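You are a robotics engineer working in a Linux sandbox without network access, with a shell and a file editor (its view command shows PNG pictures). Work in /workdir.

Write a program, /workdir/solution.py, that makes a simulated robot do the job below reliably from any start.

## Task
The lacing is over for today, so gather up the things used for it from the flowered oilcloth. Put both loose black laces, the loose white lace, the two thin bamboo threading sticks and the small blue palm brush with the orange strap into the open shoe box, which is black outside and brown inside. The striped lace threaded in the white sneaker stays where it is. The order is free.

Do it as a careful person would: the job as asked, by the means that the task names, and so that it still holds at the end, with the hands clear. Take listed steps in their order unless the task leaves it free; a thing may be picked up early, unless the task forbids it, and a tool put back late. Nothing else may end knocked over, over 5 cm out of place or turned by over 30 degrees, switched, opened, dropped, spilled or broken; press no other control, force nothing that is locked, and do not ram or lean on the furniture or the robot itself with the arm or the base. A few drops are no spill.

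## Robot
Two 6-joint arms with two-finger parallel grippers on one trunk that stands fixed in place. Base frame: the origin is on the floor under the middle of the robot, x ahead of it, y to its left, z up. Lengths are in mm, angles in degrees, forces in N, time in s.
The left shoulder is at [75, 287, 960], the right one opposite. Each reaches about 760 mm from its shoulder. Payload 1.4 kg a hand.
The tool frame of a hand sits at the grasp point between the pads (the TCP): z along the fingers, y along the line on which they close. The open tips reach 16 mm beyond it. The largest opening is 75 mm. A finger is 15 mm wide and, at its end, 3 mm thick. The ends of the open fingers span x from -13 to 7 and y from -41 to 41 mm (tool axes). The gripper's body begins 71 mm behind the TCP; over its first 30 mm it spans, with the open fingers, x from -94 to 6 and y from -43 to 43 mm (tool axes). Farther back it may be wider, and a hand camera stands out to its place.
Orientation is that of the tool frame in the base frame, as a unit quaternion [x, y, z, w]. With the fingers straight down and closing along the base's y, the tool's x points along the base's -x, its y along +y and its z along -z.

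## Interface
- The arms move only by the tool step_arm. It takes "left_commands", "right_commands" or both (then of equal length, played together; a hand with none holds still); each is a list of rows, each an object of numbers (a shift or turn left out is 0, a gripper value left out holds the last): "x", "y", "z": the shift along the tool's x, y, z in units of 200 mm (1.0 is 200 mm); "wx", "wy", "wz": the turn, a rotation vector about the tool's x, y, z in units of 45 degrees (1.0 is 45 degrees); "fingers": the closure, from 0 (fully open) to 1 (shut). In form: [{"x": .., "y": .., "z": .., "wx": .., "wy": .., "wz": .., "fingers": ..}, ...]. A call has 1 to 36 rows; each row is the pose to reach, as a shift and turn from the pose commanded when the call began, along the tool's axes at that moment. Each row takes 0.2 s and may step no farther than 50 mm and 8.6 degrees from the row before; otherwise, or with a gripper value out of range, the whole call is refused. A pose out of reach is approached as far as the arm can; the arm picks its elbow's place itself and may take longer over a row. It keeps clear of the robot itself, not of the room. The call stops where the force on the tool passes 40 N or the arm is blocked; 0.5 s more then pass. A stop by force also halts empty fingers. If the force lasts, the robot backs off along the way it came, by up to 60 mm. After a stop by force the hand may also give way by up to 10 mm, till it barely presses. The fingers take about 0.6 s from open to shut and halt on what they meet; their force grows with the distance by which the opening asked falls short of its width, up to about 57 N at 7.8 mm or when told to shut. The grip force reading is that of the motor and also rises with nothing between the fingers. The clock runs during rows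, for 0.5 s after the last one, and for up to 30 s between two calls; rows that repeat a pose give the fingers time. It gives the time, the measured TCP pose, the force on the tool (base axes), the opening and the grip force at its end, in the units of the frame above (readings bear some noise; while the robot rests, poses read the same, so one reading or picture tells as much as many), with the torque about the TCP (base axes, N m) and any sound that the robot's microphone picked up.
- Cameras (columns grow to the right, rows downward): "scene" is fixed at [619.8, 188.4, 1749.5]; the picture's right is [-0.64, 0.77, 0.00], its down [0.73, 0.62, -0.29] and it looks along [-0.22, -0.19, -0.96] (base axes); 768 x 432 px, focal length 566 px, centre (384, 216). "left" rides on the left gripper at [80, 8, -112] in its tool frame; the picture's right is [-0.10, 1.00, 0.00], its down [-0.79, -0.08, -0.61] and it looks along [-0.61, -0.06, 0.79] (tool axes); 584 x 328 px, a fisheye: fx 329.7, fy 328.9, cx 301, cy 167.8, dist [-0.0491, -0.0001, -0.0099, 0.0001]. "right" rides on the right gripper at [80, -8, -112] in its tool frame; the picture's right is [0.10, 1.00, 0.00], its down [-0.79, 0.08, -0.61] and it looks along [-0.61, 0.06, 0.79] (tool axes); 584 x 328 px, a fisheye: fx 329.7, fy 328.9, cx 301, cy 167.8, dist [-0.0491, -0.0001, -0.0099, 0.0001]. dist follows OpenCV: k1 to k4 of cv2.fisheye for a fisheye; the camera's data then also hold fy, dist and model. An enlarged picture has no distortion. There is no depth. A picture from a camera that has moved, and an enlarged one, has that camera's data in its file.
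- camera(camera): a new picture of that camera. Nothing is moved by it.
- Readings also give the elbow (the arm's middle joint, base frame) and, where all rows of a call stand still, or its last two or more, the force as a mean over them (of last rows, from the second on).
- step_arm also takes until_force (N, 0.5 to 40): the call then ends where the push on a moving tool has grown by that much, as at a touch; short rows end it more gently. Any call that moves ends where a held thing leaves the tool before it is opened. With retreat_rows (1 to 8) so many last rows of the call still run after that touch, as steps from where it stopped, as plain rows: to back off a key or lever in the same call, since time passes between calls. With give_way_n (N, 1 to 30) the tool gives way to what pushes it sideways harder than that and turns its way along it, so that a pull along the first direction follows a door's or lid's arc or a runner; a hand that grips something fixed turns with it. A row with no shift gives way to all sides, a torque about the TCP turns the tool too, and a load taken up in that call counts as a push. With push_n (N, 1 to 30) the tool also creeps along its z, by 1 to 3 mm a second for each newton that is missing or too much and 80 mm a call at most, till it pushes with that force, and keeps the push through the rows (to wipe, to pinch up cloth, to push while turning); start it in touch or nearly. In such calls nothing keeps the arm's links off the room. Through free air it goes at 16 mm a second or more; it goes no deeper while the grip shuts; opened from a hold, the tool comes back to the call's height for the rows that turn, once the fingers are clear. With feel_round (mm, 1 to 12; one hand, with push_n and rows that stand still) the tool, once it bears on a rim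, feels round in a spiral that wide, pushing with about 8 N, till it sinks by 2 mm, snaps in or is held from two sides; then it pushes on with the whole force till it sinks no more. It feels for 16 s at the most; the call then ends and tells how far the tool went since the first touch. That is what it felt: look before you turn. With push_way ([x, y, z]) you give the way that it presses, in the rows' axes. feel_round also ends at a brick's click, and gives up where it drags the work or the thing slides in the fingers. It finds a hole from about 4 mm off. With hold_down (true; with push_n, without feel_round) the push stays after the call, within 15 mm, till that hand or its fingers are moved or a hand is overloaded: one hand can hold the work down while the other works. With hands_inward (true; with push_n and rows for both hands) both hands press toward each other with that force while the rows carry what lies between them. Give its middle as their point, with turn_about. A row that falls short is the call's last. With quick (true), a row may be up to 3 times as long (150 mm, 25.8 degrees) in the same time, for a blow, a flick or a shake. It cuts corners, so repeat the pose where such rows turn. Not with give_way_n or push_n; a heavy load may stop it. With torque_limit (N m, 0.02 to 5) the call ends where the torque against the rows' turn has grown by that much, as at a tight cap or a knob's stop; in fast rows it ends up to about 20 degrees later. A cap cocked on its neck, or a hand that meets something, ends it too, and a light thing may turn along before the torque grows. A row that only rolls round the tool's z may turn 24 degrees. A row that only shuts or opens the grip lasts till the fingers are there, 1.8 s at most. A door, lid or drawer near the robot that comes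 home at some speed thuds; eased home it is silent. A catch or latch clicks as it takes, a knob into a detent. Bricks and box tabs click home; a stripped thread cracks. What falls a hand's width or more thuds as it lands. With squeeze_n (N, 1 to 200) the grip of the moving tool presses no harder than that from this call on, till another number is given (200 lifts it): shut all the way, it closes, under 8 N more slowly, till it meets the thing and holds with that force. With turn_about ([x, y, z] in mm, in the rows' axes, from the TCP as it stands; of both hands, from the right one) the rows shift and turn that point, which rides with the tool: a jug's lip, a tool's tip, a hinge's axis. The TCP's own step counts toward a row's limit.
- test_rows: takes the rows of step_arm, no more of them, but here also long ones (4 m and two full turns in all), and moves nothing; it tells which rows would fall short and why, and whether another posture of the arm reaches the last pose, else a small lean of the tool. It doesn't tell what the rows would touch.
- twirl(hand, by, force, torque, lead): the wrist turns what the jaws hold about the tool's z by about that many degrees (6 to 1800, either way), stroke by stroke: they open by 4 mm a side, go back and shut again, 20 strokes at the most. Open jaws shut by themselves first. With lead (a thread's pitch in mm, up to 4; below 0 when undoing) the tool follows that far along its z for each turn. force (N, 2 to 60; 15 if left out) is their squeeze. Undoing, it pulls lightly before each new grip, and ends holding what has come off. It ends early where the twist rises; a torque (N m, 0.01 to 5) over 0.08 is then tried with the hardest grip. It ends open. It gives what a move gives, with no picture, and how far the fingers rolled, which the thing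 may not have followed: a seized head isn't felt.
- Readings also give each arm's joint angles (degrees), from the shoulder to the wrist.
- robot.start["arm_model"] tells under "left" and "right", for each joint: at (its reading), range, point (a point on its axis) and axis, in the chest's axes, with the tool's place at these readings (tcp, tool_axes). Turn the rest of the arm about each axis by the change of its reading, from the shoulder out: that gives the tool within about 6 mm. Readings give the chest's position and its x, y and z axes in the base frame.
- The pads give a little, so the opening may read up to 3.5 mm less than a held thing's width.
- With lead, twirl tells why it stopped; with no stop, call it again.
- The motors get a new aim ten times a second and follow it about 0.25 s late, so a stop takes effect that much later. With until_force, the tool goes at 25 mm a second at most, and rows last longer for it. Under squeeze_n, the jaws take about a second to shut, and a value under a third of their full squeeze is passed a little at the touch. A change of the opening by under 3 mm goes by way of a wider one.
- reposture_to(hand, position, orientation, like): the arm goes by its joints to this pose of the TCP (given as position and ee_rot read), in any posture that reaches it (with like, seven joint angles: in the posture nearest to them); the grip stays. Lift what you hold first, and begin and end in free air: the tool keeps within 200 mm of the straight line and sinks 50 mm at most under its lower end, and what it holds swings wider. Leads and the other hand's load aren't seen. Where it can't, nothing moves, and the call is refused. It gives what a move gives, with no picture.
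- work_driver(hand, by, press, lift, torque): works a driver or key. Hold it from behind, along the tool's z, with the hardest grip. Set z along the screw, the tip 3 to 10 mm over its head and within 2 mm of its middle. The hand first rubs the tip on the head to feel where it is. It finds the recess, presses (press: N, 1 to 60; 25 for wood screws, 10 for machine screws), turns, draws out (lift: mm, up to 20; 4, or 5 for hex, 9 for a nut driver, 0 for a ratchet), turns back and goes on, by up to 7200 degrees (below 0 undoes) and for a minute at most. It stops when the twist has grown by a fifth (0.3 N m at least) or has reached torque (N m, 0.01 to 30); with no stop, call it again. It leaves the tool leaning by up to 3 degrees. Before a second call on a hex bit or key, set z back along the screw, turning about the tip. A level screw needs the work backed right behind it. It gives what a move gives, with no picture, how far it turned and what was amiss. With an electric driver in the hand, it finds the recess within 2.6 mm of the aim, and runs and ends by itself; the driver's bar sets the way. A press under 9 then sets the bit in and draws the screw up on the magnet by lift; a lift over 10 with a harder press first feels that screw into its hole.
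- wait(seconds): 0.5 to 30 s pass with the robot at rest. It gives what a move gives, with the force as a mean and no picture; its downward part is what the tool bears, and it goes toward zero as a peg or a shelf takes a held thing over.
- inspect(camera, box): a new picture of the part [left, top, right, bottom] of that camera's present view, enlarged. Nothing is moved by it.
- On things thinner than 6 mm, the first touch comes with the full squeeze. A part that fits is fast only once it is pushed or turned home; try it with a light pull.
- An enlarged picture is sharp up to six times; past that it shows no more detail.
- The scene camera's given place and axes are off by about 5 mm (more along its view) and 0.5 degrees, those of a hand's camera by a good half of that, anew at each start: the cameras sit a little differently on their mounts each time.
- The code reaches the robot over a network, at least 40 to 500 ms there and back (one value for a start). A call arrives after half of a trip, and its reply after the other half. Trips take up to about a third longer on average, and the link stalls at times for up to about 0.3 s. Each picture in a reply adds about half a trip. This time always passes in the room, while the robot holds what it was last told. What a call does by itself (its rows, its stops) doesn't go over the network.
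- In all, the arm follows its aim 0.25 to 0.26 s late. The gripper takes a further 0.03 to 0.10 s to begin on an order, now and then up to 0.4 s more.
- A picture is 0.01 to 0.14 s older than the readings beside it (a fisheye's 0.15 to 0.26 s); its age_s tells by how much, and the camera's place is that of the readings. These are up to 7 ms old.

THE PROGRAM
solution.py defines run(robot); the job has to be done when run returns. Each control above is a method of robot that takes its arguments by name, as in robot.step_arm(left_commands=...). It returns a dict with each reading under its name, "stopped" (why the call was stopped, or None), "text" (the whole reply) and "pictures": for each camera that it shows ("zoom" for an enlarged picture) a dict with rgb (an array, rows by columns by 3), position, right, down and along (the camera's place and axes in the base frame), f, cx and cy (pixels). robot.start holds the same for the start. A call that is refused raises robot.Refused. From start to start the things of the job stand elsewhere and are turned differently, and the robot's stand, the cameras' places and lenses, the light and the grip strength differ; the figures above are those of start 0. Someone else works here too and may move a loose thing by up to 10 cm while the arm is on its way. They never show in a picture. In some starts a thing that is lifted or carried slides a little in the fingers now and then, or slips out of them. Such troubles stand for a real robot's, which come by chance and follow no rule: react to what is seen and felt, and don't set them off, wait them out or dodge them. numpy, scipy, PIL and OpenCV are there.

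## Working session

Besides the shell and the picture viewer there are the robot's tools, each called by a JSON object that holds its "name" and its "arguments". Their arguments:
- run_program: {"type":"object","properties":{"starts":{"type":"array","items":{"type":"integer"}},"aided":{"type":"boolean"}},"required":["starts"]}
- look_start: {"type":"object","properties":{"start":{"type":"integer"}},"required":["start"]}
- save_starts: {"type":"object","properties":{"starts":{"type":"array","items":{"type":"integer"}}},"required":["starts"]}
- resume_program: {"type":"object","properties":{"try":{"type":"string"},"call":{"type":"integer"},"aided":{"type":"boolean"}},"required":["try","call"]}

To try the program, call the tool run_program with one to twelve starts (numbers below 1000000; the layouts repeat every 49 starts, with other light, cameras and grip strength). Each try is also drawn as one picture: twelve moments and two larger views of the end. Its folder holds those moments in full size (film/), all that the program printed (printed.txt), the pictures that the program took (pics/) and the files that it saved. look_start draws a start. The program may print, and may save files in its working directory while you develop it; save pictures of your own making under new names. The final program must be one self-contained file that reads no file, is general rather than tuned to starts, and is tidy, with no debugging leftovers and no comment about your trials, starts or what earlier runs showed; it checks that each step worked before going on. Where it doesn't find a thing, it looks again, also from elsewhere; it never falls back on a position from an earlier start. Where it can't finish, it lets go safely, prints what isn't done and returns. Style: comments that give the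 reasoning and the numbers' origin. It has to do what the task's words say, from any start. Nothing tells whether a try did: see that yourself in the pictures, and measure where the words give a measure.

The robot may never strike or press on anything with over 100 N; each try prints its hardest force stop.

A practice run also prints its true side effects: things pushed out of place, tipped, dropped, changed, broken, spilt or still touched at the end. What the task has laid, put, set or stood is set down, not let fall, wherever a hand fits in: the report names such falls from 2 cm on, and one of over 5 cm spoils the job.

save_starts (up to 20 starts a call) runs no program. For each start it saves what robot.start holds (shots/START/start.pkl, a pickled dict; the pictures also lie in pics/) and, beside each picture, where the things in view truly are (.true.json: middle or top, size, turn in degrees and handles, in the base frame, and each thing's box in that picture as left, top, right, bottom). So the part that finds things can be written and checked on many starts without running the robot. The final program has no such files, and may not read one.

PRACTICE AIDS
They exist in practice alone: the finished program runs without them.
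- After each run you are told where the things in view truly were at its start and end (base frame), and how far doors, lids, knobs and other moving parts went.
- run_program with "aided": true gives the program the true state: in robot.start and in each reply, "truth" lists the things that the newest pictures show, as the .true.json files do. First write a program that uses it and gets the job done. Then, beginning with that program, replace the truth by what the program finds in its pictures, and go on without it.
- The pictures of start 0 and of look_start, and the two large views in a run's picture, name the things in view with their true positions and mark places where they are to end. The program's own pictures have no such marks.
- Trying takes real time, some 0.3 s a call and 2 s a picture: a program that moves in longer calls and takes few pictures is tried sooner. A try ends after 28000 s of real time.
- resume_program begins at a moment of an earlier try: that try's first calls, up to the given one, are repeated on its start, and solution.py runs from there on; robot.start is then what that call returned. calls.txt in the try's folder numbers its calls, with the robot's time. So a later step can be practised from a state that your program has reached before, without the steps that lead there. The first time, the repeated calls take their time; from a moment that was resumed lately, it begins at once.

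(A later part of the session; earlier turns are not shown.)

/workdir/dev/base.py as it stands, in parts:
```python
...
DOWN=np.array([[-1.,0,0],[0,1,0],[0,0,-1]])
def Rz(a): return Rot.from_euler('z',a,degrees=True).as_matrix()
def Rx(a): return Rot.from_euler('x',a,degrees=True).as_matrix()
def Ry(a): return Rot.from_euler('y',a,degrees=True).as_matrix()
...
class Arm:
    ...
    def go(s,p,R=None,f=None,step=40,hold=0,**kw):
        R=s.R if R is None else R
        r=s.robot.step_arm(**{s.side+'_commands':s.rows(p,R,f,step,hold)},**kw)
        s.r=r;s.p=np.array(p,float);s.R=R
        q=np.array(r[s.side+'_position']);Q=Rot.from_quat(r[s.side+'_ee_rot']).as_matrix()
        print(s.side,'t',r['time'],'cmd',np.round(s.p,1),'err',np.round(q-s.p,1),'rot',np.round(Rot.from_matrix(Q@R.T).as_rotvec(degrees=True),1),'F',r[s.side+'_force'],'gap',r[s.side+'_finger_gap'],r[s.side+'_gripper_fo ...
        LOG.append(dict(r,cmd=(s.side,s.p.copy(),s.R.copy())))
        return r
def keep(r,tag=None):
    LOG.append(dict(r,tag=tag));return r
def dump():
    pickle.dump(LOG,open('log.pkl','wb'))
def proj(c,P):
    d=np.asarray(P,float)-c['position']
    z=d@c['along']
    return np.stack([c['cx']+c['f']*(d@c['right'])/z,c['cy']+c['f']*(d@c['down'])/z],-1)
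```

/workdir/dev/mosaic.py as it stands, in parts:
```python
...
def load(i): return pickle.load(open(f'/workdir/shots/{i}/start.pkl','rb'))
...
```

{"name": "run_program", "arguments": {"starts": [0]}}

```text
start 0: the program ran to its end; ended at 23 s after 17 calls; force stops 0; side effects: none; picture: runs/005_start0/film.png
truly, at the start (base frame, mm): black lace middle [420.0, 271.0, 725.0]; shoe box middle [465.0, 10.0, 778.0], turned 180.0 degrees; black lace middle [545.0, 275.0, 725.0]; bamboo lacing stick middle [514.0, -224.0, 722.0], turned 94.0 degrees; short bamboo stick middle [419.0, 143.0, 722.0], turned 23.0 degrees; white lace middle [419.0, -253.0, 727.0]; blue palm brush middle [603.0, -239.0, 735.0], turned 65.0 degrees
truly, at the end (base frame, mm): black lace middle [420.0, 271.0, 725.0]; shoe box middle [465.0, 10.0, 778.0], turned 180.0 degrees; black lace middle [545.0, 275.0, 725.0]; bamboo lacing stick middle [514.0, -224.0, 722.0], turned 94.0 degrees; short bamboo stick middle [419.0, 143.0, 722.0], turned 23.0 degrees; white lace middle [419.0, -253.0, 727.0]; blue palm brush middle [603.0, -239.0, 735.0], turned 65.0 degrees
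right t 1.6 cmd [ 250. -350. 1030.] err [ 2.9  1.4 -2.6] rot [-0.3  0.1 -0.1] F [1.8, 0.6, -0.1] gap 75.1 0.1 None []
[ 556.4716181    28.15862846 1126.5806897 ] [[ 0.2242     -0.39555122  0.89066242]
 [ 0.1888     -0.8790027  -0.43788191]
 [ 0.9561      0.26633019 -0.12239234]]
left hand would fall short: row 14, 15, 16, 17, 18, 19, 20, 21, 22 (row 14: joint 6 at its end (1 is at the shoulder); short by 17.0 mm and 9.0 degrees; no clear posture reaches the last pose from here)
left t 5.0 cmd [ 556.5   28.2 1126.6] err [-123.9   32.4  -44.8] rot [ 44.7 -16.6 -53.9] F [-0.7, 0.7, -0.2] gap 75.1 0.1 None []
left t 6.6 cmd [ 556.5   28.2 1126.6] err [-123.8   32.8  -44.8] rot [ 44.7 -16.6 -53.9] F [2.4, -1.0, 2.1] gap 75.1 0.0 None []
left t 9.0 cmd [ 556.5   28.2 1126.6] err [-123.9   32.6  -44.7] rot [ 44.7 -16.6 -53.9] F [3.4, -0.4, 0.4] gap 10.7 0.0 None []
left t 12.7 cmd [ 556.5   28.2 1126.6] err [-126.9   34.1  -40.2] rot [ 43.8 -17.  -53.4] F [-0.8, 1.0, -0.8] gap 75.1 0.0 None []
left t 14.2 cmd [ 556.5   28.2 1126.6] err [-127.    34.   -40.2] rot [ 43.8 -17.  -53.4] F [-1.0, 1.0, -0.2] gap 75.1 0.0 None []
left t 16.4 cmd [ 556.5   28.2 1126.6] err [-126.7   34.1  -40.3] rot [ 43.8 -17.  -53.3] F [-0.3, 0.8, -0.3] gap 11.1 0.1 None []
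left t 19.5 cmd [ 556.5   28.2 1126.6] err [-123.4   34.   -43.5] rot [ 99.3 -91.7 -62.9] F [0.8, -1.2, -0.1] gap 75.1 0.1 None []
left t 21.1 cmd [ 556.5   28.2 1126.6] err [-123.7   33.7  -43.5] rot [ 99.3 -91.7 -63.1] F [3.6, 0.0, 1.1] gap 75.1 0.1 None []
left t 23.2 cmd [ 556.5   28.2 1126.6] err [-123.7   33.8  -44. ] rot [ 99.3 -91.7 -62.9] F [2.6, 0.1, 0.3] gap 11.1 0.1 None []
```

```bash
cd /workdir; cat >> dev/base.py <<'E'
class Kin:
    def __init__(s,start,side):
        m=start['arm_model'][side];k=[0,1,3,4,5,6]
        s.at=np.array(m['at'])[k];s.rng=np.array(m['range'])[k]
        s.pt=np.array(m['point'])[k]+start['chest position'];s.ax=np.array(m['axis'])[k];s.ax/=np.linalg.norm(s.ax,axis=1)[:,None]
        s.tcp=np.array(m['tcp'])+start['chest position'];s.R0=Rot.from_matrix(np.array(m['tool_axes']).T).as_matrix()
    def fk(s,q):
        R=np.eye(3);t=np.zeros(3);A=[];P=[]
        for a,p,d in zip(s.ax,s.pt,np.radians(q-s.at)):
            A.append(R@a);P.append(R@p+t)
            Q=cv2.Rodrigues(a*d)[0];t=t+R@(p-Q@p);R=R@Q
        return R@s.tcp+t,R@s.R0,np.array(A),np.array(P)
    def ik(s,p,R,q):
        q=np.array(q,float)
        for _ in range(60):
            t,Q,A,P=s.fk(q)
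            e=np.r_[p-t,200*cv2.Rodrigues(R@Q.T)[0].ravel()]
            if np.linalg.norm(e)<0.3: return q
            J=np.r_[np.cross(A,t-P).T,200*A.T]
            d=np.degrees(np.linalg.solve(J.T@J+25*np.eye(6),J.T@e))
            q=np.clip(q+d*min(1,20/np.abs(d).max()),s.rng[:,0],s.rng[:,1])
        return None
E
python3 - <<'E'
import sys;sys.path.insert(0,'/workdir/dev')
from base import *
st=pickle.load(open('/workdir/shots/0/start.pkl','rb'))
for r in pickle.load(open('/workdir/runs/005_start0/log.pkl','rb'))+pickle.load(open('/workdir/runs/004_start0/log.pkl','rb')):
    if 'cmd' in r:
        side=r['cmd'][0];K=Kin(st,side);q=np.array(r[side+'_joint angles'])[[0,1,3,4,5,6]]
        t,Q,_,_=K.fk(q);print(q,np.round(t-r[side+'_position'],1),np.round(Rot.from_matrix(Q@Rot.from_quat(r[side+'_ee_rot']).as_matrix().T).as_rotvec(degrees=True),1))
K=Kin(st,'left')
sc=st['pictures']['scene'];al=sc['along'];P=sc['position']+al*640
z=np.array([1,-0.45,0.]); z-=al*(z@al); z/=np.linalg.norm(z)
x=al; y=np.cross(z,x);B=np.c_[x,y,z];P=P+z*90
for roll in (0,90,-90): print(K.ik(P,B@Rz(roll),K.at))
for X in (250,300,350,400,500,600,700):
  for Z in (735,900,1000,1100,1200):
    print(X,Z,[None if (q:=K.ik(np.array([X,Y,Z]),DOWN,K.at)) is None else np.round(q).astype(int).tolist() for Y in (300,0,-100)])
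E
```

```text
[-11.4  -5.7  99.1  86.6  90.3 -11.3] [0.4 0.  0.4] [ 0.  -0.1  0. ]
[ 13.3   4.6 108.8  21.4  43.6 117.1] [ 0.2 -0.2  0.4] [ 0.  -0.1 -0.1]
[ 13.2   4.6 108.9  21.5  43.6 117.1] [ 0.1  0.1 -0.5] [0.1 0.1 0. ]
[ 13.2   4.5 108.9  21.4  43.6 117.2] [0.2 0.4 0.3] [-0. -0. -0.]
[15.   9.4 91.7 31.3 44.4 30.1] [-0.  -0.2 -0.1] [-0.   0.  -0.1]
[15.   9.4 91.7 31.3 44.4 30.1] [ 0.1 -0.1 -0.1] [-0.   0.  -0.1]
[15.   9.4 91.7 31.3 44.6 30.1] [ 0.2  0.  -0.3] [ 0.1 -0.1 -0. ]
[ 13.    4.4 109.   21.2  43.3 117.5] [ 0.  -0.   0.2] [ 0.1 -0.1  0. ]
[ 13.    4.4 109.   21.2  43.3 117.5] [0.3 0.3 0.2] [-0.  -0.1  0.1]
[ 13.    4.4 109.3  20.9  43.3 117.7] [ 0.2  0.3 -0.5] [0.1 0.1 0.1]
[ 6.4 47.5 55.2 76.9 90.2  6.4] [ 0.5 -0.3 -0.1] [-0.  -0.1  0. ]
[ 6.3 47.6 55.2 76.8 90.1  6.4] [ 0.2 -0.2  0. ] [-0.1  0.   0. ]
[ 28.04903199  13.26922378  94.79232039 -11.03247436  91.863002
  15.79470404]
[ 35.70418189  14.50943392 100.16708004 -17.55417018  99.4626394
 -73.2578701 ]
[ 23.67362389  13.99152972 106.31482806 -23.27617738  87.51484294
 105.25892073]
250 735 [[0, 23, 145, 12, 90, 0], [52, 43, 105, 32, 90, 52], [60, 58, 75, 47, 90, 60]]
250 900 [[0, -5, 128, 57, 90, 0], [52, 26, 91, 63, 90, 52], [60, 46, 58, 76, 90, 60]]
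250 1000 [[0, -8, 108, 81, 90, 0], [52, 25, 69, 86, 90, 52], None]
250 1100 [None, None, None]
250 1200 [None, None, None]
300 735 [[0, 30, 132, 18, 90, 0], [47, 48, 95, 37, 90, 47], [55, 64, 62, 53, 90, 55]]
300 900 [[0, 5, 117, 57, 90, 0], [47, 33, 80, 67, 90, 47], [55, 57, 39, 84, 90, 55]]
300 1000 [[0, 3, 97, 80, 90, 0], None, None]
300 1100 [None, None, None]
300 1200 [None, None, None]
350 735 [[0, 36, 119, 25, 90, 0], [42, 55, 81, 44, 90, 42], [50, 75, 41, 64, 90, 50]]
350 900 [[0, 16, 105, 59, 90, 0], [42, 42, 65, 73, 90, 42], None]
350 1000 [[0, 14, 85, 82, 90, 0], None, None]
350 1100 [None, None, None]
350 1200 [None, None, None]
400 735 [[0, 44, 104, 32, 90, 0], [38, 64, 64, 52, 90, 38], None]
400 900 [[0, 26, 90, 63, 90, 0], [38, 55, 42, 83, 90, 38], None]
400 1000 [[0, 26, 68, 86, 90, 0], None, None]
400 1100 [None, None, None]
400 1200 [None, None, None]
500 735 [[0, 63, 66, 51, 90, 0], None, None]
500 900 [[0, 54, 45, 82, 90, 0], None, None]
500 1000 [None, None, None]
500 1100 [None, None, None]
500 1200 [None, None, None]
600 735 [None, None, None]
600 900 [None, None, None]
600 1000 [None, None, None]
600 1100 [None, None, None]
600 1200 [None, None, None]
700 735 [None, None, None]
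700 900 [None, None, None]
700 1000 [None, None, None]
700 1100 [None, None, None]
700 1200 [None, None, None]
```

```bash
cd /workdir; cat dev/base.py > solution.py; cat >> solution.py <<'E'
def run(robot):
    L=Arm(robot,'left');R=Arm(robot,'right')
    sc=robot.start['pictures']['scene']
    R.go([250,-350,1030],DOWN)
    al=sc['along']
    P=sc['position']+al*640
    z=np.array([1,-0.45,0.]); z-=al*(z@al); z/=np.linalg.norm(z)
    x=al; y=np.cross(z,x)
    B=np.c_[x,y,z]
    P=P+z*90
    for roll in (0,90,-90):
        try:
            Rr=B@Rz(roll)
            if roll==-90: L.go(P,B)
            L.go(P,Rr,f=0.0,hold=3)
            for f in (0.0,0.85):
                r=L.go(P,Rr,f=f,hold=4)
                u=proj(sc,P-z*110)
                keep(robot.inspect(camera='scene',box=[int(u[0]-250),int(u[1]-140),int(u[0]+250),int(u[1]+140)]),f'roll{roll}_{f}')
                u=proj(sc,P-z*40)
                keep(robot.inspect(camera='scene',box=[int(u[0]-110),int(u[1]-62),int(u[0]+110),int(u[1]+62)]),f'roll{roll}_{f}_near')
        except robot.Refused as e: print(e)
    dump()
E
```

```text
(no output)
```

{"name": "run_program", "arguments": {"starts": [0]}}

```text
start 0: the program ran to its end; ended at 28 s after 23 calls; force stops 0; side effects: none; picture: runs/006_start0/film.png
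truly, at the start (base frame, mm): black lace middle [420.0, 271.0, 725.0]; shoe box middle [465.0, 10.0, 778.0], turned 180.0 degrees; black lace middle [545.0, 275.0, 725.0]; bamboo lacing stick middle [514.0, -224.0, 722.0], turned 94.0 degrees; short bamboo stick middle [419.0, 143.0, 722.0], turned 23.0 degrees; white lace middle [419.0, -253.0, 727.0]; blue palm brush middle [603.0, -239.0, 735.0], turned 65.0 degrees
truly, at the end (base frame, mm): black lace middle [420.0, 271.0, 725.0]; shoe box middle [465.0, 10.0, 778.0], turned 180.0 degrees; black lace middle [545.0, 275.0, 725.0]; bamboo lacing stick middle [514.0, -224.0, 722.0], turned 94.0 degrees; short bamboo stick middle [419.0, 143.0, 722.0], turned 23.0 degrees; white lace middle [419.0, -253.0, 727.0]; blue palm brush middle [603.0, -239.0, 735.0], turned 65.0 degrees
right t 1.6 cmd [ 250. -350. 1030.] err [ 2.9  1.4 -2.6] rot [-0.3  0.1 -0.1] F [1.8, 0.6, -0.1] gap 75.1 0.1 None []
left t 5.0 cmd [ 556.5   28.2 1126.6] err [-3.7 -0.1  6. ] rot [-0.1 -0.1  0. ] F [-0.7, 0.2, 1.4] gap 75.1 0.0 None []
left t 6.5 cmd [ 556.5   28.2 1126.6] err [-3.6 -0.1  5.8] rot [-0.1 -0.1  0. ] F [-0.4, -0.7, 1.8] gap 75.1 0.1 None []
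left t 8.8 cmd [ 556.5   28.2 1126.6] err [-3.2  0.4  5.4] rot [-0.1 -0.5  0.1] F [-1.4, 0.2, 1.9] gap 10.7 0.0 None []
left t 12.6 cmd [ 556.5   28.2 1126.6] err [-1.   1.8  6.9] rot [-0.3 -0.3  0. ] F [0.3, -0.1, 1.9] gap 75.1 0.0 None []
left t 14.2 cmd [ 556.5   28.2 1126.6] err [-1.   1.7  6.8] rot [-0.2 -0.4  0. ] F [0.3, 0.2, 1.9] gap 75.1 0.1 None []
left t 16.5 cmd [ 556.5   28.2 1126.6] err [-1.   1.5  6.4] rot [-0.3 -0.3  0. ] F [0.2, 1.7, 0.7] gap 11.1 0.0 None []
left t 19.9 cmd [ 556.5   28.2 1126.6] err [ 1.  -2.4 -5.7] rot [0.6 0.3 0. ] F [-2.5, -0.3, -3.1] gap 11.1 0.0 None []
left t 23.9 cmd [ 556.5   28.2 1126.6] err [ 0.4 -0.5  3.7] rot [ 0.3 -0.3 -0.2] F [1.3, -2.0, 1.8] gap 74.7 0.0 None []
left t 25.5 cmd [ 556.5   28.2 1126.6] err [ 0.4 -0.4  3.6] rot [ 0.3 -0.3 -0.2] F [1.5, -1.1, 1.8] gap 74.7 0.1 None []
left t 27.7 cmd [ 556.5   28.2 1126.6] err [-0.5 -0.5  2. ] rot [ 0.1 -0.4 -0.2] F [1.0, -0.4, 0.2] gap 10.7 0.0 None []
```

```bash
cd /workdir; cat > dev/geo.py <<'E'
import sys;sys.path.insert(0,'/workdir/dev')
from base import *
log=pickle.load(open('/workdir/runs/006_start0/log.pkl','rb'))
out={}
for r in log:
    if 'cmd' in r: last=r;continue
    c=r['pictures']['zoom'];p=np.array(last['left_position']);R=Rot.from_quat(last['left_ee_rot']).as_matrix()
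    tag=r['tag'];near='near' in tag
    s=5 if near else 2
    zs=np.arange(-120,35,1/s) if near else np.arange(-330,40,1/s)
    roll0=tag.startswith('roll0')
    vs=np.arange(-60,60,1/s) if near and roll0 else np.arange(-90,30,1/s) if near else np.arange(-130,130,1/s)
    Z,V=np.meshgrid(zs,vs)
    ax=1 if roll0 else 0
    off=(-10 if near else -44)*R[:,0] if roll0 else 0
    P=p+Z[...,None]*R[:,2]+V[...,None]*R[:,ax]+off
    u=proj(c,P).astype(np.float32)
    im=cv2.remap(c['rgb'][:,:,::-1],u[...,0],u[...,1],cv2.INTER_LINEAR)
    im=(255*(im/255.)**0.6).astype(np.uint8).copy()
    g=10 if near else 20
    ov=im.copy()
    for z in range(-320,41,g):
        x=int((z-zs[0])*s);cv2.line(ov,(x,0),(x,2000),(0,255,255) if z else (0,0,255),1)
        if z%(2*g)==0: cv2.putText(im,str(z),(x+2,12),0,0.4,(0,0,255),1);cv2.putText(ov,str(z),(x+2,12),0,0.4,(0,0,255),1)
    for v in range(-120,121,g):
        y=int((v-vs[0])*s);cv2.line(ov,(0,y),(2000,y),(0,255,255) if v else (0,0,255),1)
        cv2.putText(im,str(v),(2,y-2),0,0.4,(0,0,255),1);cv2.putText(ov,str(v),(2,y-2),0,0.4,(0,0,255),1)
    out[tag]=cv2.addWeighted(im,.75,ov,.25,0)
cv2.imwrite('/workdir/v/a.png',np.vstack([np.hstack([out['roll0_0.0'],out['roll0_0.85']]),np.hstack([out['roll90_0.85'],out['roll-90_0.85']])]))
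cv2.imwrite('/workdir/v/b.png',np.vstack([np.hstack([out['roll0_0.0_near'],out['roll0_0.85_near']]),np.hstack([out['roll90_0.85_near'],out['roll-90_0.85_near']])]))
E
python3 dev/geo.py
```

```text
(no output)
```

View /workdir/v/a.png

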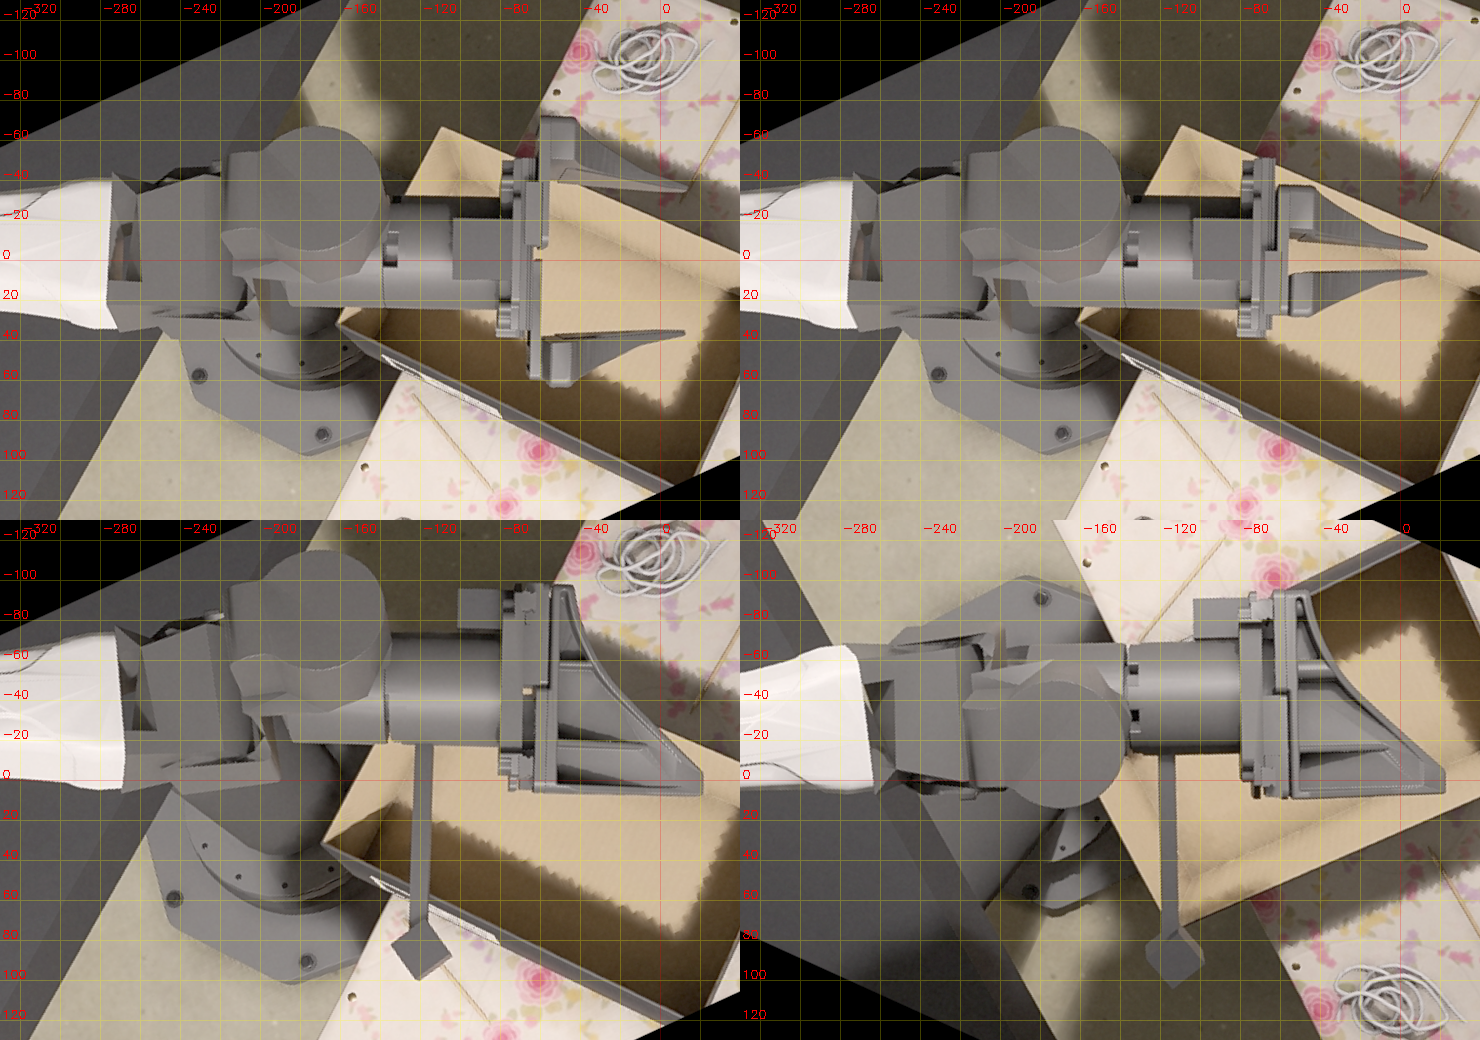

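View /workdir/v/b.png

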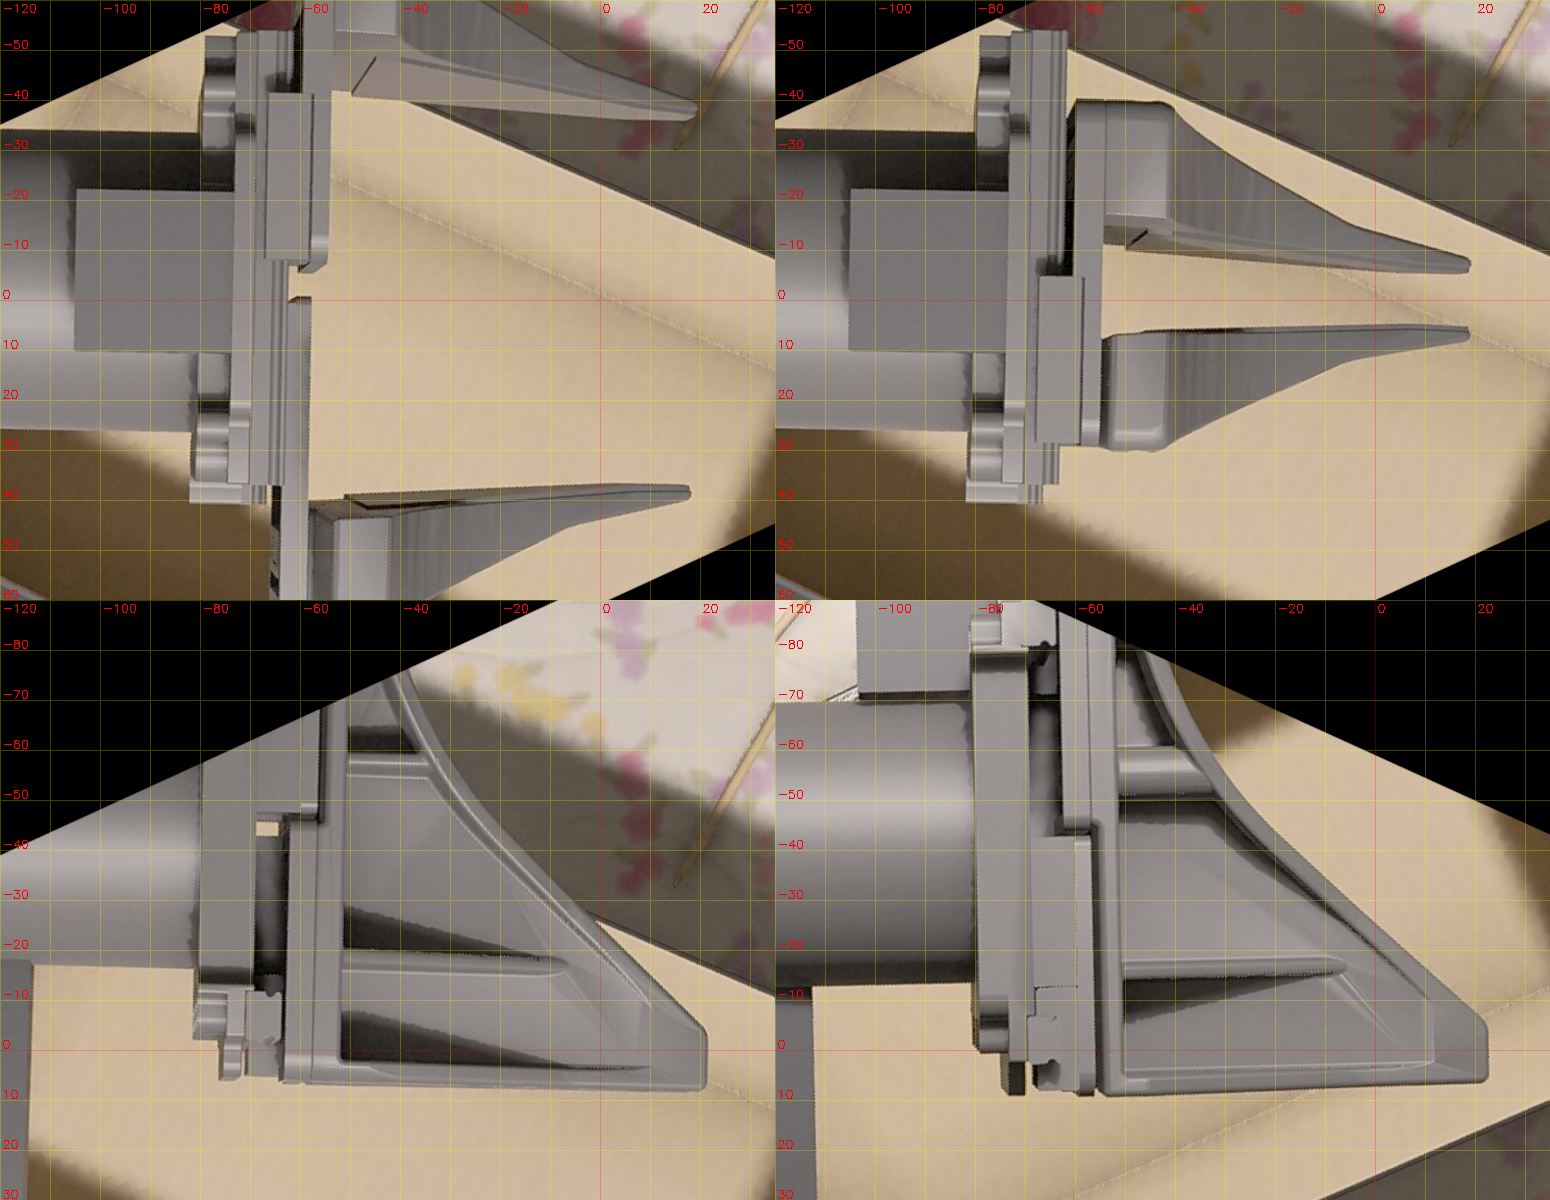

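```bash
cd /workdir
cat dev/base.py > solution.py; cat >> solution.py <<'E'
def pose(side,p,pitch,yaw=0,lean=0):
    b=np.array([60,300 if side=='left' else -300])
    a=np.degrees(np.arctan2(p[1]-b[1],p[0]-b[0]))
    return Rz(a)@Ry(-pitch)@Rx(lean)@Rz(yaw)@DOWN
def run(robot):
    L=Arm(robot,'left');R=Arm(robot,'right')
    sc=robot.start['pictures']['scene']
    for A,s in((L,1),(R,-1)):
        p=[200,s*430,1030];A.go(p,pose(A.side,p,0),hold=1)
        keep(robot.inspect(camera=A.side,box=[0,0,584,328]),'room')
    keep(robot.camera(camera='scene'),'scene')
    for i in range(3):
        for j in range(3):
            u=proj(sc,np.array([[x,y,720] for x in (230,720) for y in(-400,400)]))
            b=[i*256,j*144,i*256+256,j*144+144]
            keep(robot.inspect(camera='scene',box=b),'tile')
    try:
        r=keep(robot.inspect(camera='scene',box=[500,300,900,525]),'out');print(r['text'],r['pictures']['zoom']['cx'],r['pictures']['zoom']['cy'],r['pictures']['zoom']['f'])
    except robot.Refused as e: print(e)
    for A,s in((L,1),(R,-1)):
        for p,pitch,yaw,lean in [([400,250,920],0,0,0),([400,250,860],0,0,0),([400,250,860],0,45,0),([400,250,860],0,-45,0),([400,250,860],20,0,0),([540,260,860],20,0,0),([540,260,830],20,0,0),([540,230,880],20,0,25),([400,200,900],0,0,-25),([450,50,950],35,0,0),([400,250,920],0,0,0)]:
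            p=np.array(p)*[1,s,1];A.go(p,pose(A.side,p,pitch,yaw*s,lean*s),hold=1)
            keep(robot.inspect(camera=A.side,box=[70,0,514,250]),'hand')
        p=[200,s*430,1030];A.go(p,pose(A.side,p,0),hold=1)
    dump()
E
```

```text
(no output)
```

{"name": "run_program", "arguments": {"starts": [2,13]}}

```text
start 2: the program ran to its end; ended at 54 s after 61 calls; force stops 0; side effects: none; picture: runs/007_start2/film.png
truly, at the start (base frame, mm): black lace middle [370.0, 271.0, 725.0]; shoe box middle [442.0, -37.0, 778.0], turned 1.0 degrees; black lace middle [495.0, 275.0, 725.0]; bamboo lacing stick middle [388.0, -159.0, 722.0], turned -6.0 degrees; short bamboo stick middle [342.0, 174.0, 722.0], turned 35.0 degrees; white lace middle [369.0, -253.0, 727.0]; blue palm brush middle [525.0, -246.0, 734.0], turned 159.0 degrees
truly, at the end (base frame, mm): black lace middle [370.0, 271.0, 725.0]; shoe box middle [442.0, -37.0, 778.0], turned 1.0 degrees; black lace middle [495.0, 275.0, 725.0]; bamboo lacing stick middle [388.0, -159.0, 722.0], turned -6.0 degrees; short bamboo stick middle [342.0, 174.0, 722.0], turned 35.0 degrees; white lace middle [369.0, -253.0, 727.0]; blue palm brush middle [525.0, -246.0, 734.0], turned 159.0 degrees
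-0.4] F [5.1, -1.2, 0.0] gap 75.0 0.1 None []
left t 14.9 cmd [400. 250. 860.] err [ 0.2  1.  -2.4] rot [0.2 0.8 0.5] F [4.4, -0.3, -0.2] gap 75.0 0.0 None []
left t 17.1 cmd [400. 250. 860.] err [-0.7 -1.3 -2.7] rot [-0.1  0.5 -0.6] F [3.7, -0.8, 0.1] gap 75.0 0.0 None []
left t 18.8 cmd [540. 260. 860.] err [-1.6 -1.7  3.6] rot [-0.1 -0.8 -0.6] F [-6.1, 0.4, -0.2] gap 75.0 0.0 None []
left t 19.8 cmd [540. 260. 830.] err [ 0.1 -2.3  5.6] rot [-0.2 -0.7 -0.5] F [0.8, -0.5, 0.7] gap 75.0 0.0 None []
left t 21.4 cmd [540. 230. 880.] err [0.1 0.4 3.1] rot [-0.6 -0.5 -0.2] F [-5.9, 2.8, -0.9] gap 75.0 0.0 None []
left t 23.7 cmd [400. 200. 900.] err [-1.1 -0.6 -2.6] rot [0.5 0.3 0. ] F [4.2, 0.2, 1.2] gap 75.0 0.0 None []
left t 25.7 cmd [450.  50. 950.] err [-1.8  3.3 -7. ] rot [ 0.4  1.2 -0.1] F [0.9, -1.2, -1.3] gap 75.0 0.0 None []
left t 27.8 cmd [400. 250. 920.] err [-2.1 -1.3 -1. ] rot [-0.4 -0.4  0.1] F [-1.5, -0.6, -0.1] gap 75.0 0.1 None []
left t 30.2 cmd [ 200.  430. 1030.] err [-0.5 -1.1 -3.2] rot [-0.1  0.6  0.2] F [0.3, -1.0, -1.2] gap 75.0 0.0 None []
right t 32.6 cmd [ 400. -250.  920.] err [-0.5  0.1  3.9] rot [ 0.2 -0.1 -0.2] F [-5.0, 0.2, -1.5] gap 75.0 0.0 None []
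right t 33.8 cmd [ 400. -250.  860.] err [1.7 1.1 5.3] rot [ 0.3 -0.7 -0.2] F [0.2, -0.2, 1.1] gap 75.0 0.0 None []
right t 35.9 cmd [ 400. -250.  860.] err [-0.1  1.2 -2.1] rot [-0.   0.7  0.4] F [4.1, 0.8, -1.0] gap 75.0 0.1 None []
right t 39.1 cmd [ 400. -250.  860.] err [-0.7 -0.4 -3.1] rot [-0.1  0.6 -0.5] F [5.0, 0.0, 0.0] gap 75.0 0.0 None []
right t 41.3 cmd [ 400. -250.  860.] err [-1.   1.3 -2.6] rot [0.1 0.6 0.6] F [3.7, 2.1, 0.1] gap 75.0 0.0 None []
right t 43.0 cmd [ 540. -260.  860.] err [0.4 0.6 6.6] rot [ 0.1 -0.6  0.6] F [-6.3, -0.3, -1.0] gap 75.0 0.1 None []
right t 44.0 cmd [ 540. -260.  830.] err [1.6 1.4 8.2] rot [ 0.  -0.4  0.6] F [-1.1, 0.1, 1.4] gap 75.0 0.1 None []
right t 45.7 cmd [ 540. -230.  880.] err [-1.1 -0.9  4.6] rot [ 0.2 -0.2  0.4] F [-6.2, -1.8, -0.9] gap 75.0 0.1 None []
right t 47.9 cmd [ 400. -200.  900.] err [ 0.7  0.6 -4. ] rot [-0.3  0.3 -0.2] F [-1.1, 0.4, -1.4] gap 75.0 0.1 None []
right t 50.0 cmd [450. -50. 950.] err [-0.6 -0.5 -2.8] rot [-0.3  0.9 -0. ] F [2.9, 1.3, 0.1] gap 75.0 0.1 None []
right t 52.0 cmd [ 400. -250.  920.] err [-3.3  1.7  0.1] rot [ 0.4 -0.3 -0.2] F [-6.7, 0.0, -1.8] gap 75.0 0.1 None []
right t 54.4 cmd [ 200. -430. 1030.] err [-3.9  0.5 -1.5] rot [-0.   0.6 -0.2] F [-0.3, -0.1, -2.9] gap 75.0 0.1 None []

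start 13: the program ran to its end; ended at 74 s after 61 calls; force stops 0; side effects: none; picture: runs/007_start13/film.png
truly, at the start (base frame, mm): black lace middle [320.0, 221.0, 725.0]; shoe box middle [395.0, -39.0, 778.0], turned 94.0 degrees; black lace middle [445.0, 225.0, 725.0]; bamboo lacing stick middle [360.0, -215.0, 722.0], turned -180.0 degrees; short bamboo stick middle [330.0, 125.0, 722.0], turned -180.0 degrees; white lace middle [319.0, -303.0, 727.0]; blue palm brush middle [421.0, -347.0, 734.0], turned 57.0 degrees
truly, at the end (base frame, mm): black lace middle [320.0, 221.0, 725.0]; shoe box middle [395.0, -39.0, 778.0], turned 94.0 degrees; black lace middle [445.0, 225.0, 725.0]; bamboo lacing stick middle [360.0, -215.0, 722.0], turned -180.0 degrees; short bamboo stick middle [330.0, 125.0, 722.0], turned -180.0 degrees; white lace middle [319.0, -303.0, 727.0]; blue palm brush middle [421.0, -347.0, 734.0], turned 57.0 degrees
 -0.4] F [4.4, -1.4, -0.5] gap 75.0 0.0 None []
left t 21.5 cmd [400. 250. 860.] err [-0.2  1.4 -3.5] rot [0.2 0.9 0.7] F [3.8, -1.1, -0.1] gap 75.0 0.0 None []
left t 24.6 cmd [400. 250. 860.] err [-0.3 -1.5 -3. ] rot [-0.1  0.4 -0.4] F [2.2, -2.5, -2.6] gap 75.0 0.0 None []
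left t 27.0 cmd [540. 260. 860.] err [-0.8 -1.4  3.9] rot [-0.1 -0.3 -0.3] F [1.1, -0.4, 0.0] gap 75.0 0.0 None []
left t 28.7 cmd [540. 260. 830.] err [ 0.2 -0.2  4.9] rot [-0.1 -0.6 -0.1] F [0.5, -0.5, 1.5] gap 75.0 0.0 None []
left t 31.0 cmd [540. 230. 880.] err [-0.4  0.   3. ] rot [-0.3 -0.2 -0.4] F [-10.3, 5.1, -2.2] gap 75.0 0.1 None []
left t 33.9 cmd [400. 200. 900.] err [-0.5 -1.9 -4.7] rot [0.6 0.6 0.3] F [3.5, -0.5, -1.2] gap 75.0 0.0 None []
left t 36.6 cmd [450.  50. 950.] err [-3.   1.6 -4.2] rot [ 0.4  0.7 -0. ] F [7.3, -3.1, 1.5] gap 75.0 0.0 None []
left t 39.3 cmd [400. 250. 920.] err [-3.2  0.1  2.8] rot [-0.2 -0.1  0.1] F [-4.4, 0.3, -1.8] gap 75.0 0.1 None []
left t 42.4 cmd [ 200.  430. 1030.] err [-2.4 -2.2 -2.4] rot [0.  0.9 0.3] F [-0.2, -0.1, -2.3] gap 75.0 0.1 None []
right t 45.1 cmd [ 400. -250.  920.] err [-3.1  1.   1.3] rot [ 0.3  0.1 -0.2] F [-4.7, -0.8, -1.0] gap 75.0 0.0 None []
right t 47.0 cmd [ 400. -250.  860.] err [4.5 0.2 6.8] rot [ 0.4 -0.7 -0.1] F [1.4, 0.5, 0.7] gap 75.0 0.1 None []
right t 49.8 cmd [ 400. -250.  860.] err [ 0.8  0.4 -3. ] rot [-0.   0.7  0.3] F [5.1, 1.1, 0.2] gap 75.0 0.0 None []
right t 53.6 cmd [ 400. -250.  860.] err [-0.6  0.1 -3.1] rot [ 0.1  0.8 -0.5] F [3.4, 1.6, -1.3] gap 75.0 0.2 None []
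right t 56.5 cmd [ 400. -250.  860.] err [-0.9  1.5 -1.8] rot [0.2 0.6 0.5] F [4.9, 1.1, -0.4] gap 75.0 0.1 None []
right t 58.8 cmd [ 540. -260.  860.] err [-0.2  3.2  2.3] rot [ 0.3 -0.6  0.5] F [-6.3, -0.2, 0.2] gap 75.0 0.0 None []
right t 60.5 cmd [ 540. -260.  830.] err [0.6 2.6 5.6] rot [ 0.3 -0.7  0.4] F [1.5, -0.3, 1.8] gap 75.0 0.1 None []
right t 62.8 cmd [ 540. -230.  880.] err [0.7 2.  2.5] rot [ 0.7 -0.4  0.3] F [-1.7, -1.0, 0.3] gap 75.0 0.0 None []
right t 65.7 cmd [ 400. -200.  900.] err [ 0.1  2.3 -3.9] rot [-0.2  0.3  0.1] F [2.1, 0.3, -0.5] gap 75.0 0.0 None []
right t 68.3 cmd [450. -50. 950.] err [ 1.   0.7 -2.3] rot [-0.2  0.9  0.1] F [3.8, 2.3, -0.5] gap 75.0 0.2 None []
right t 71.1 cmd [ 400. -250.  920.] err [0.2 3.  3.6] rot [ 0.1 -0.2 -0.3] F [-3.8, -0.2, -1.4] gap 75.0 0.1 None []
right t 74.1 cmd [ 200. -430. 1030.] err [ 1.4 -0.6 -3.9] rot [ 0.3  0.9 -0.1] F [0.4, -0.5, -3.5] gap 75.0 0.1 None []
```

```bash
ls /workdir/runs
```

```text
002_start1
004_start0
005_start0
006_start0
007_start13
007_start2
```

```bash
cd /workdir; cat > dev/sheet.py <<'E'
import cv2,numpy as np
def sheet(ims,cols,path,w=None,labels=None):
    ims=[im if im.ndim==3 else np.dstack([im]*3) for im in ims]
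    if w: ims=[cv2.resize(im,(w,int(im.shape[0]*w/im.shape[1])),interpolation=cv2.INTER_AREA) for im in ims]
    H=max(i.shape[0] for i in ims);W=max(i.shape[1] for i in ims)
    ims=[np.ascontiguousarray(np.pad(i,((0,H-i.shape[0]),(0,W-i.shape[1]),(0,0)))[:,:,::-1]) for i in ims]
    if labels:
        for im,l in zip(ims,labels):
            cv2.putText(im,str(l),(4,16),0,0.55,(0,0,0),3);cv2.putText(im,str(l),(4,16),0,0.55,(0,255,255),1)
    while len(ims)%cols: ims.append(ims[0]*0)
    cv2.imwrite(path,np.vstack([np.hstack(ims[k:k+cols]) for k in range(0,len(ims),cols)]))
E
python3 - <<'E'
import sys;sys.path.insert(0,'/workdir/dev')
from base import *;from sheet import sheet
log=pickle.load(open('/workdir/runs/007_start2/log.pkl','rb'))
g=lambda t:[list(r['pictures'].values())[0] for r in log if r.get('tag')==t]
T=g('tile');sheet([T[i*3+j]['rgb'] for j in range(3) for i in range(3)],3,'/workdir/v/a.png',w=512)
H=g('hand');print(H[0]['f'],H[0]['cx'],H[0]['cy'])
sheet([h['rgb'] for h in H[:10]+H[11:19]+g('room')],5,'/workdir/v/b.png',w=350)
E
grep -v "^left t\|^right t" runs/007_start2/printed.txt
```

```text
300.5 311.3 356.5
900 is not a number from 0 to 768
```

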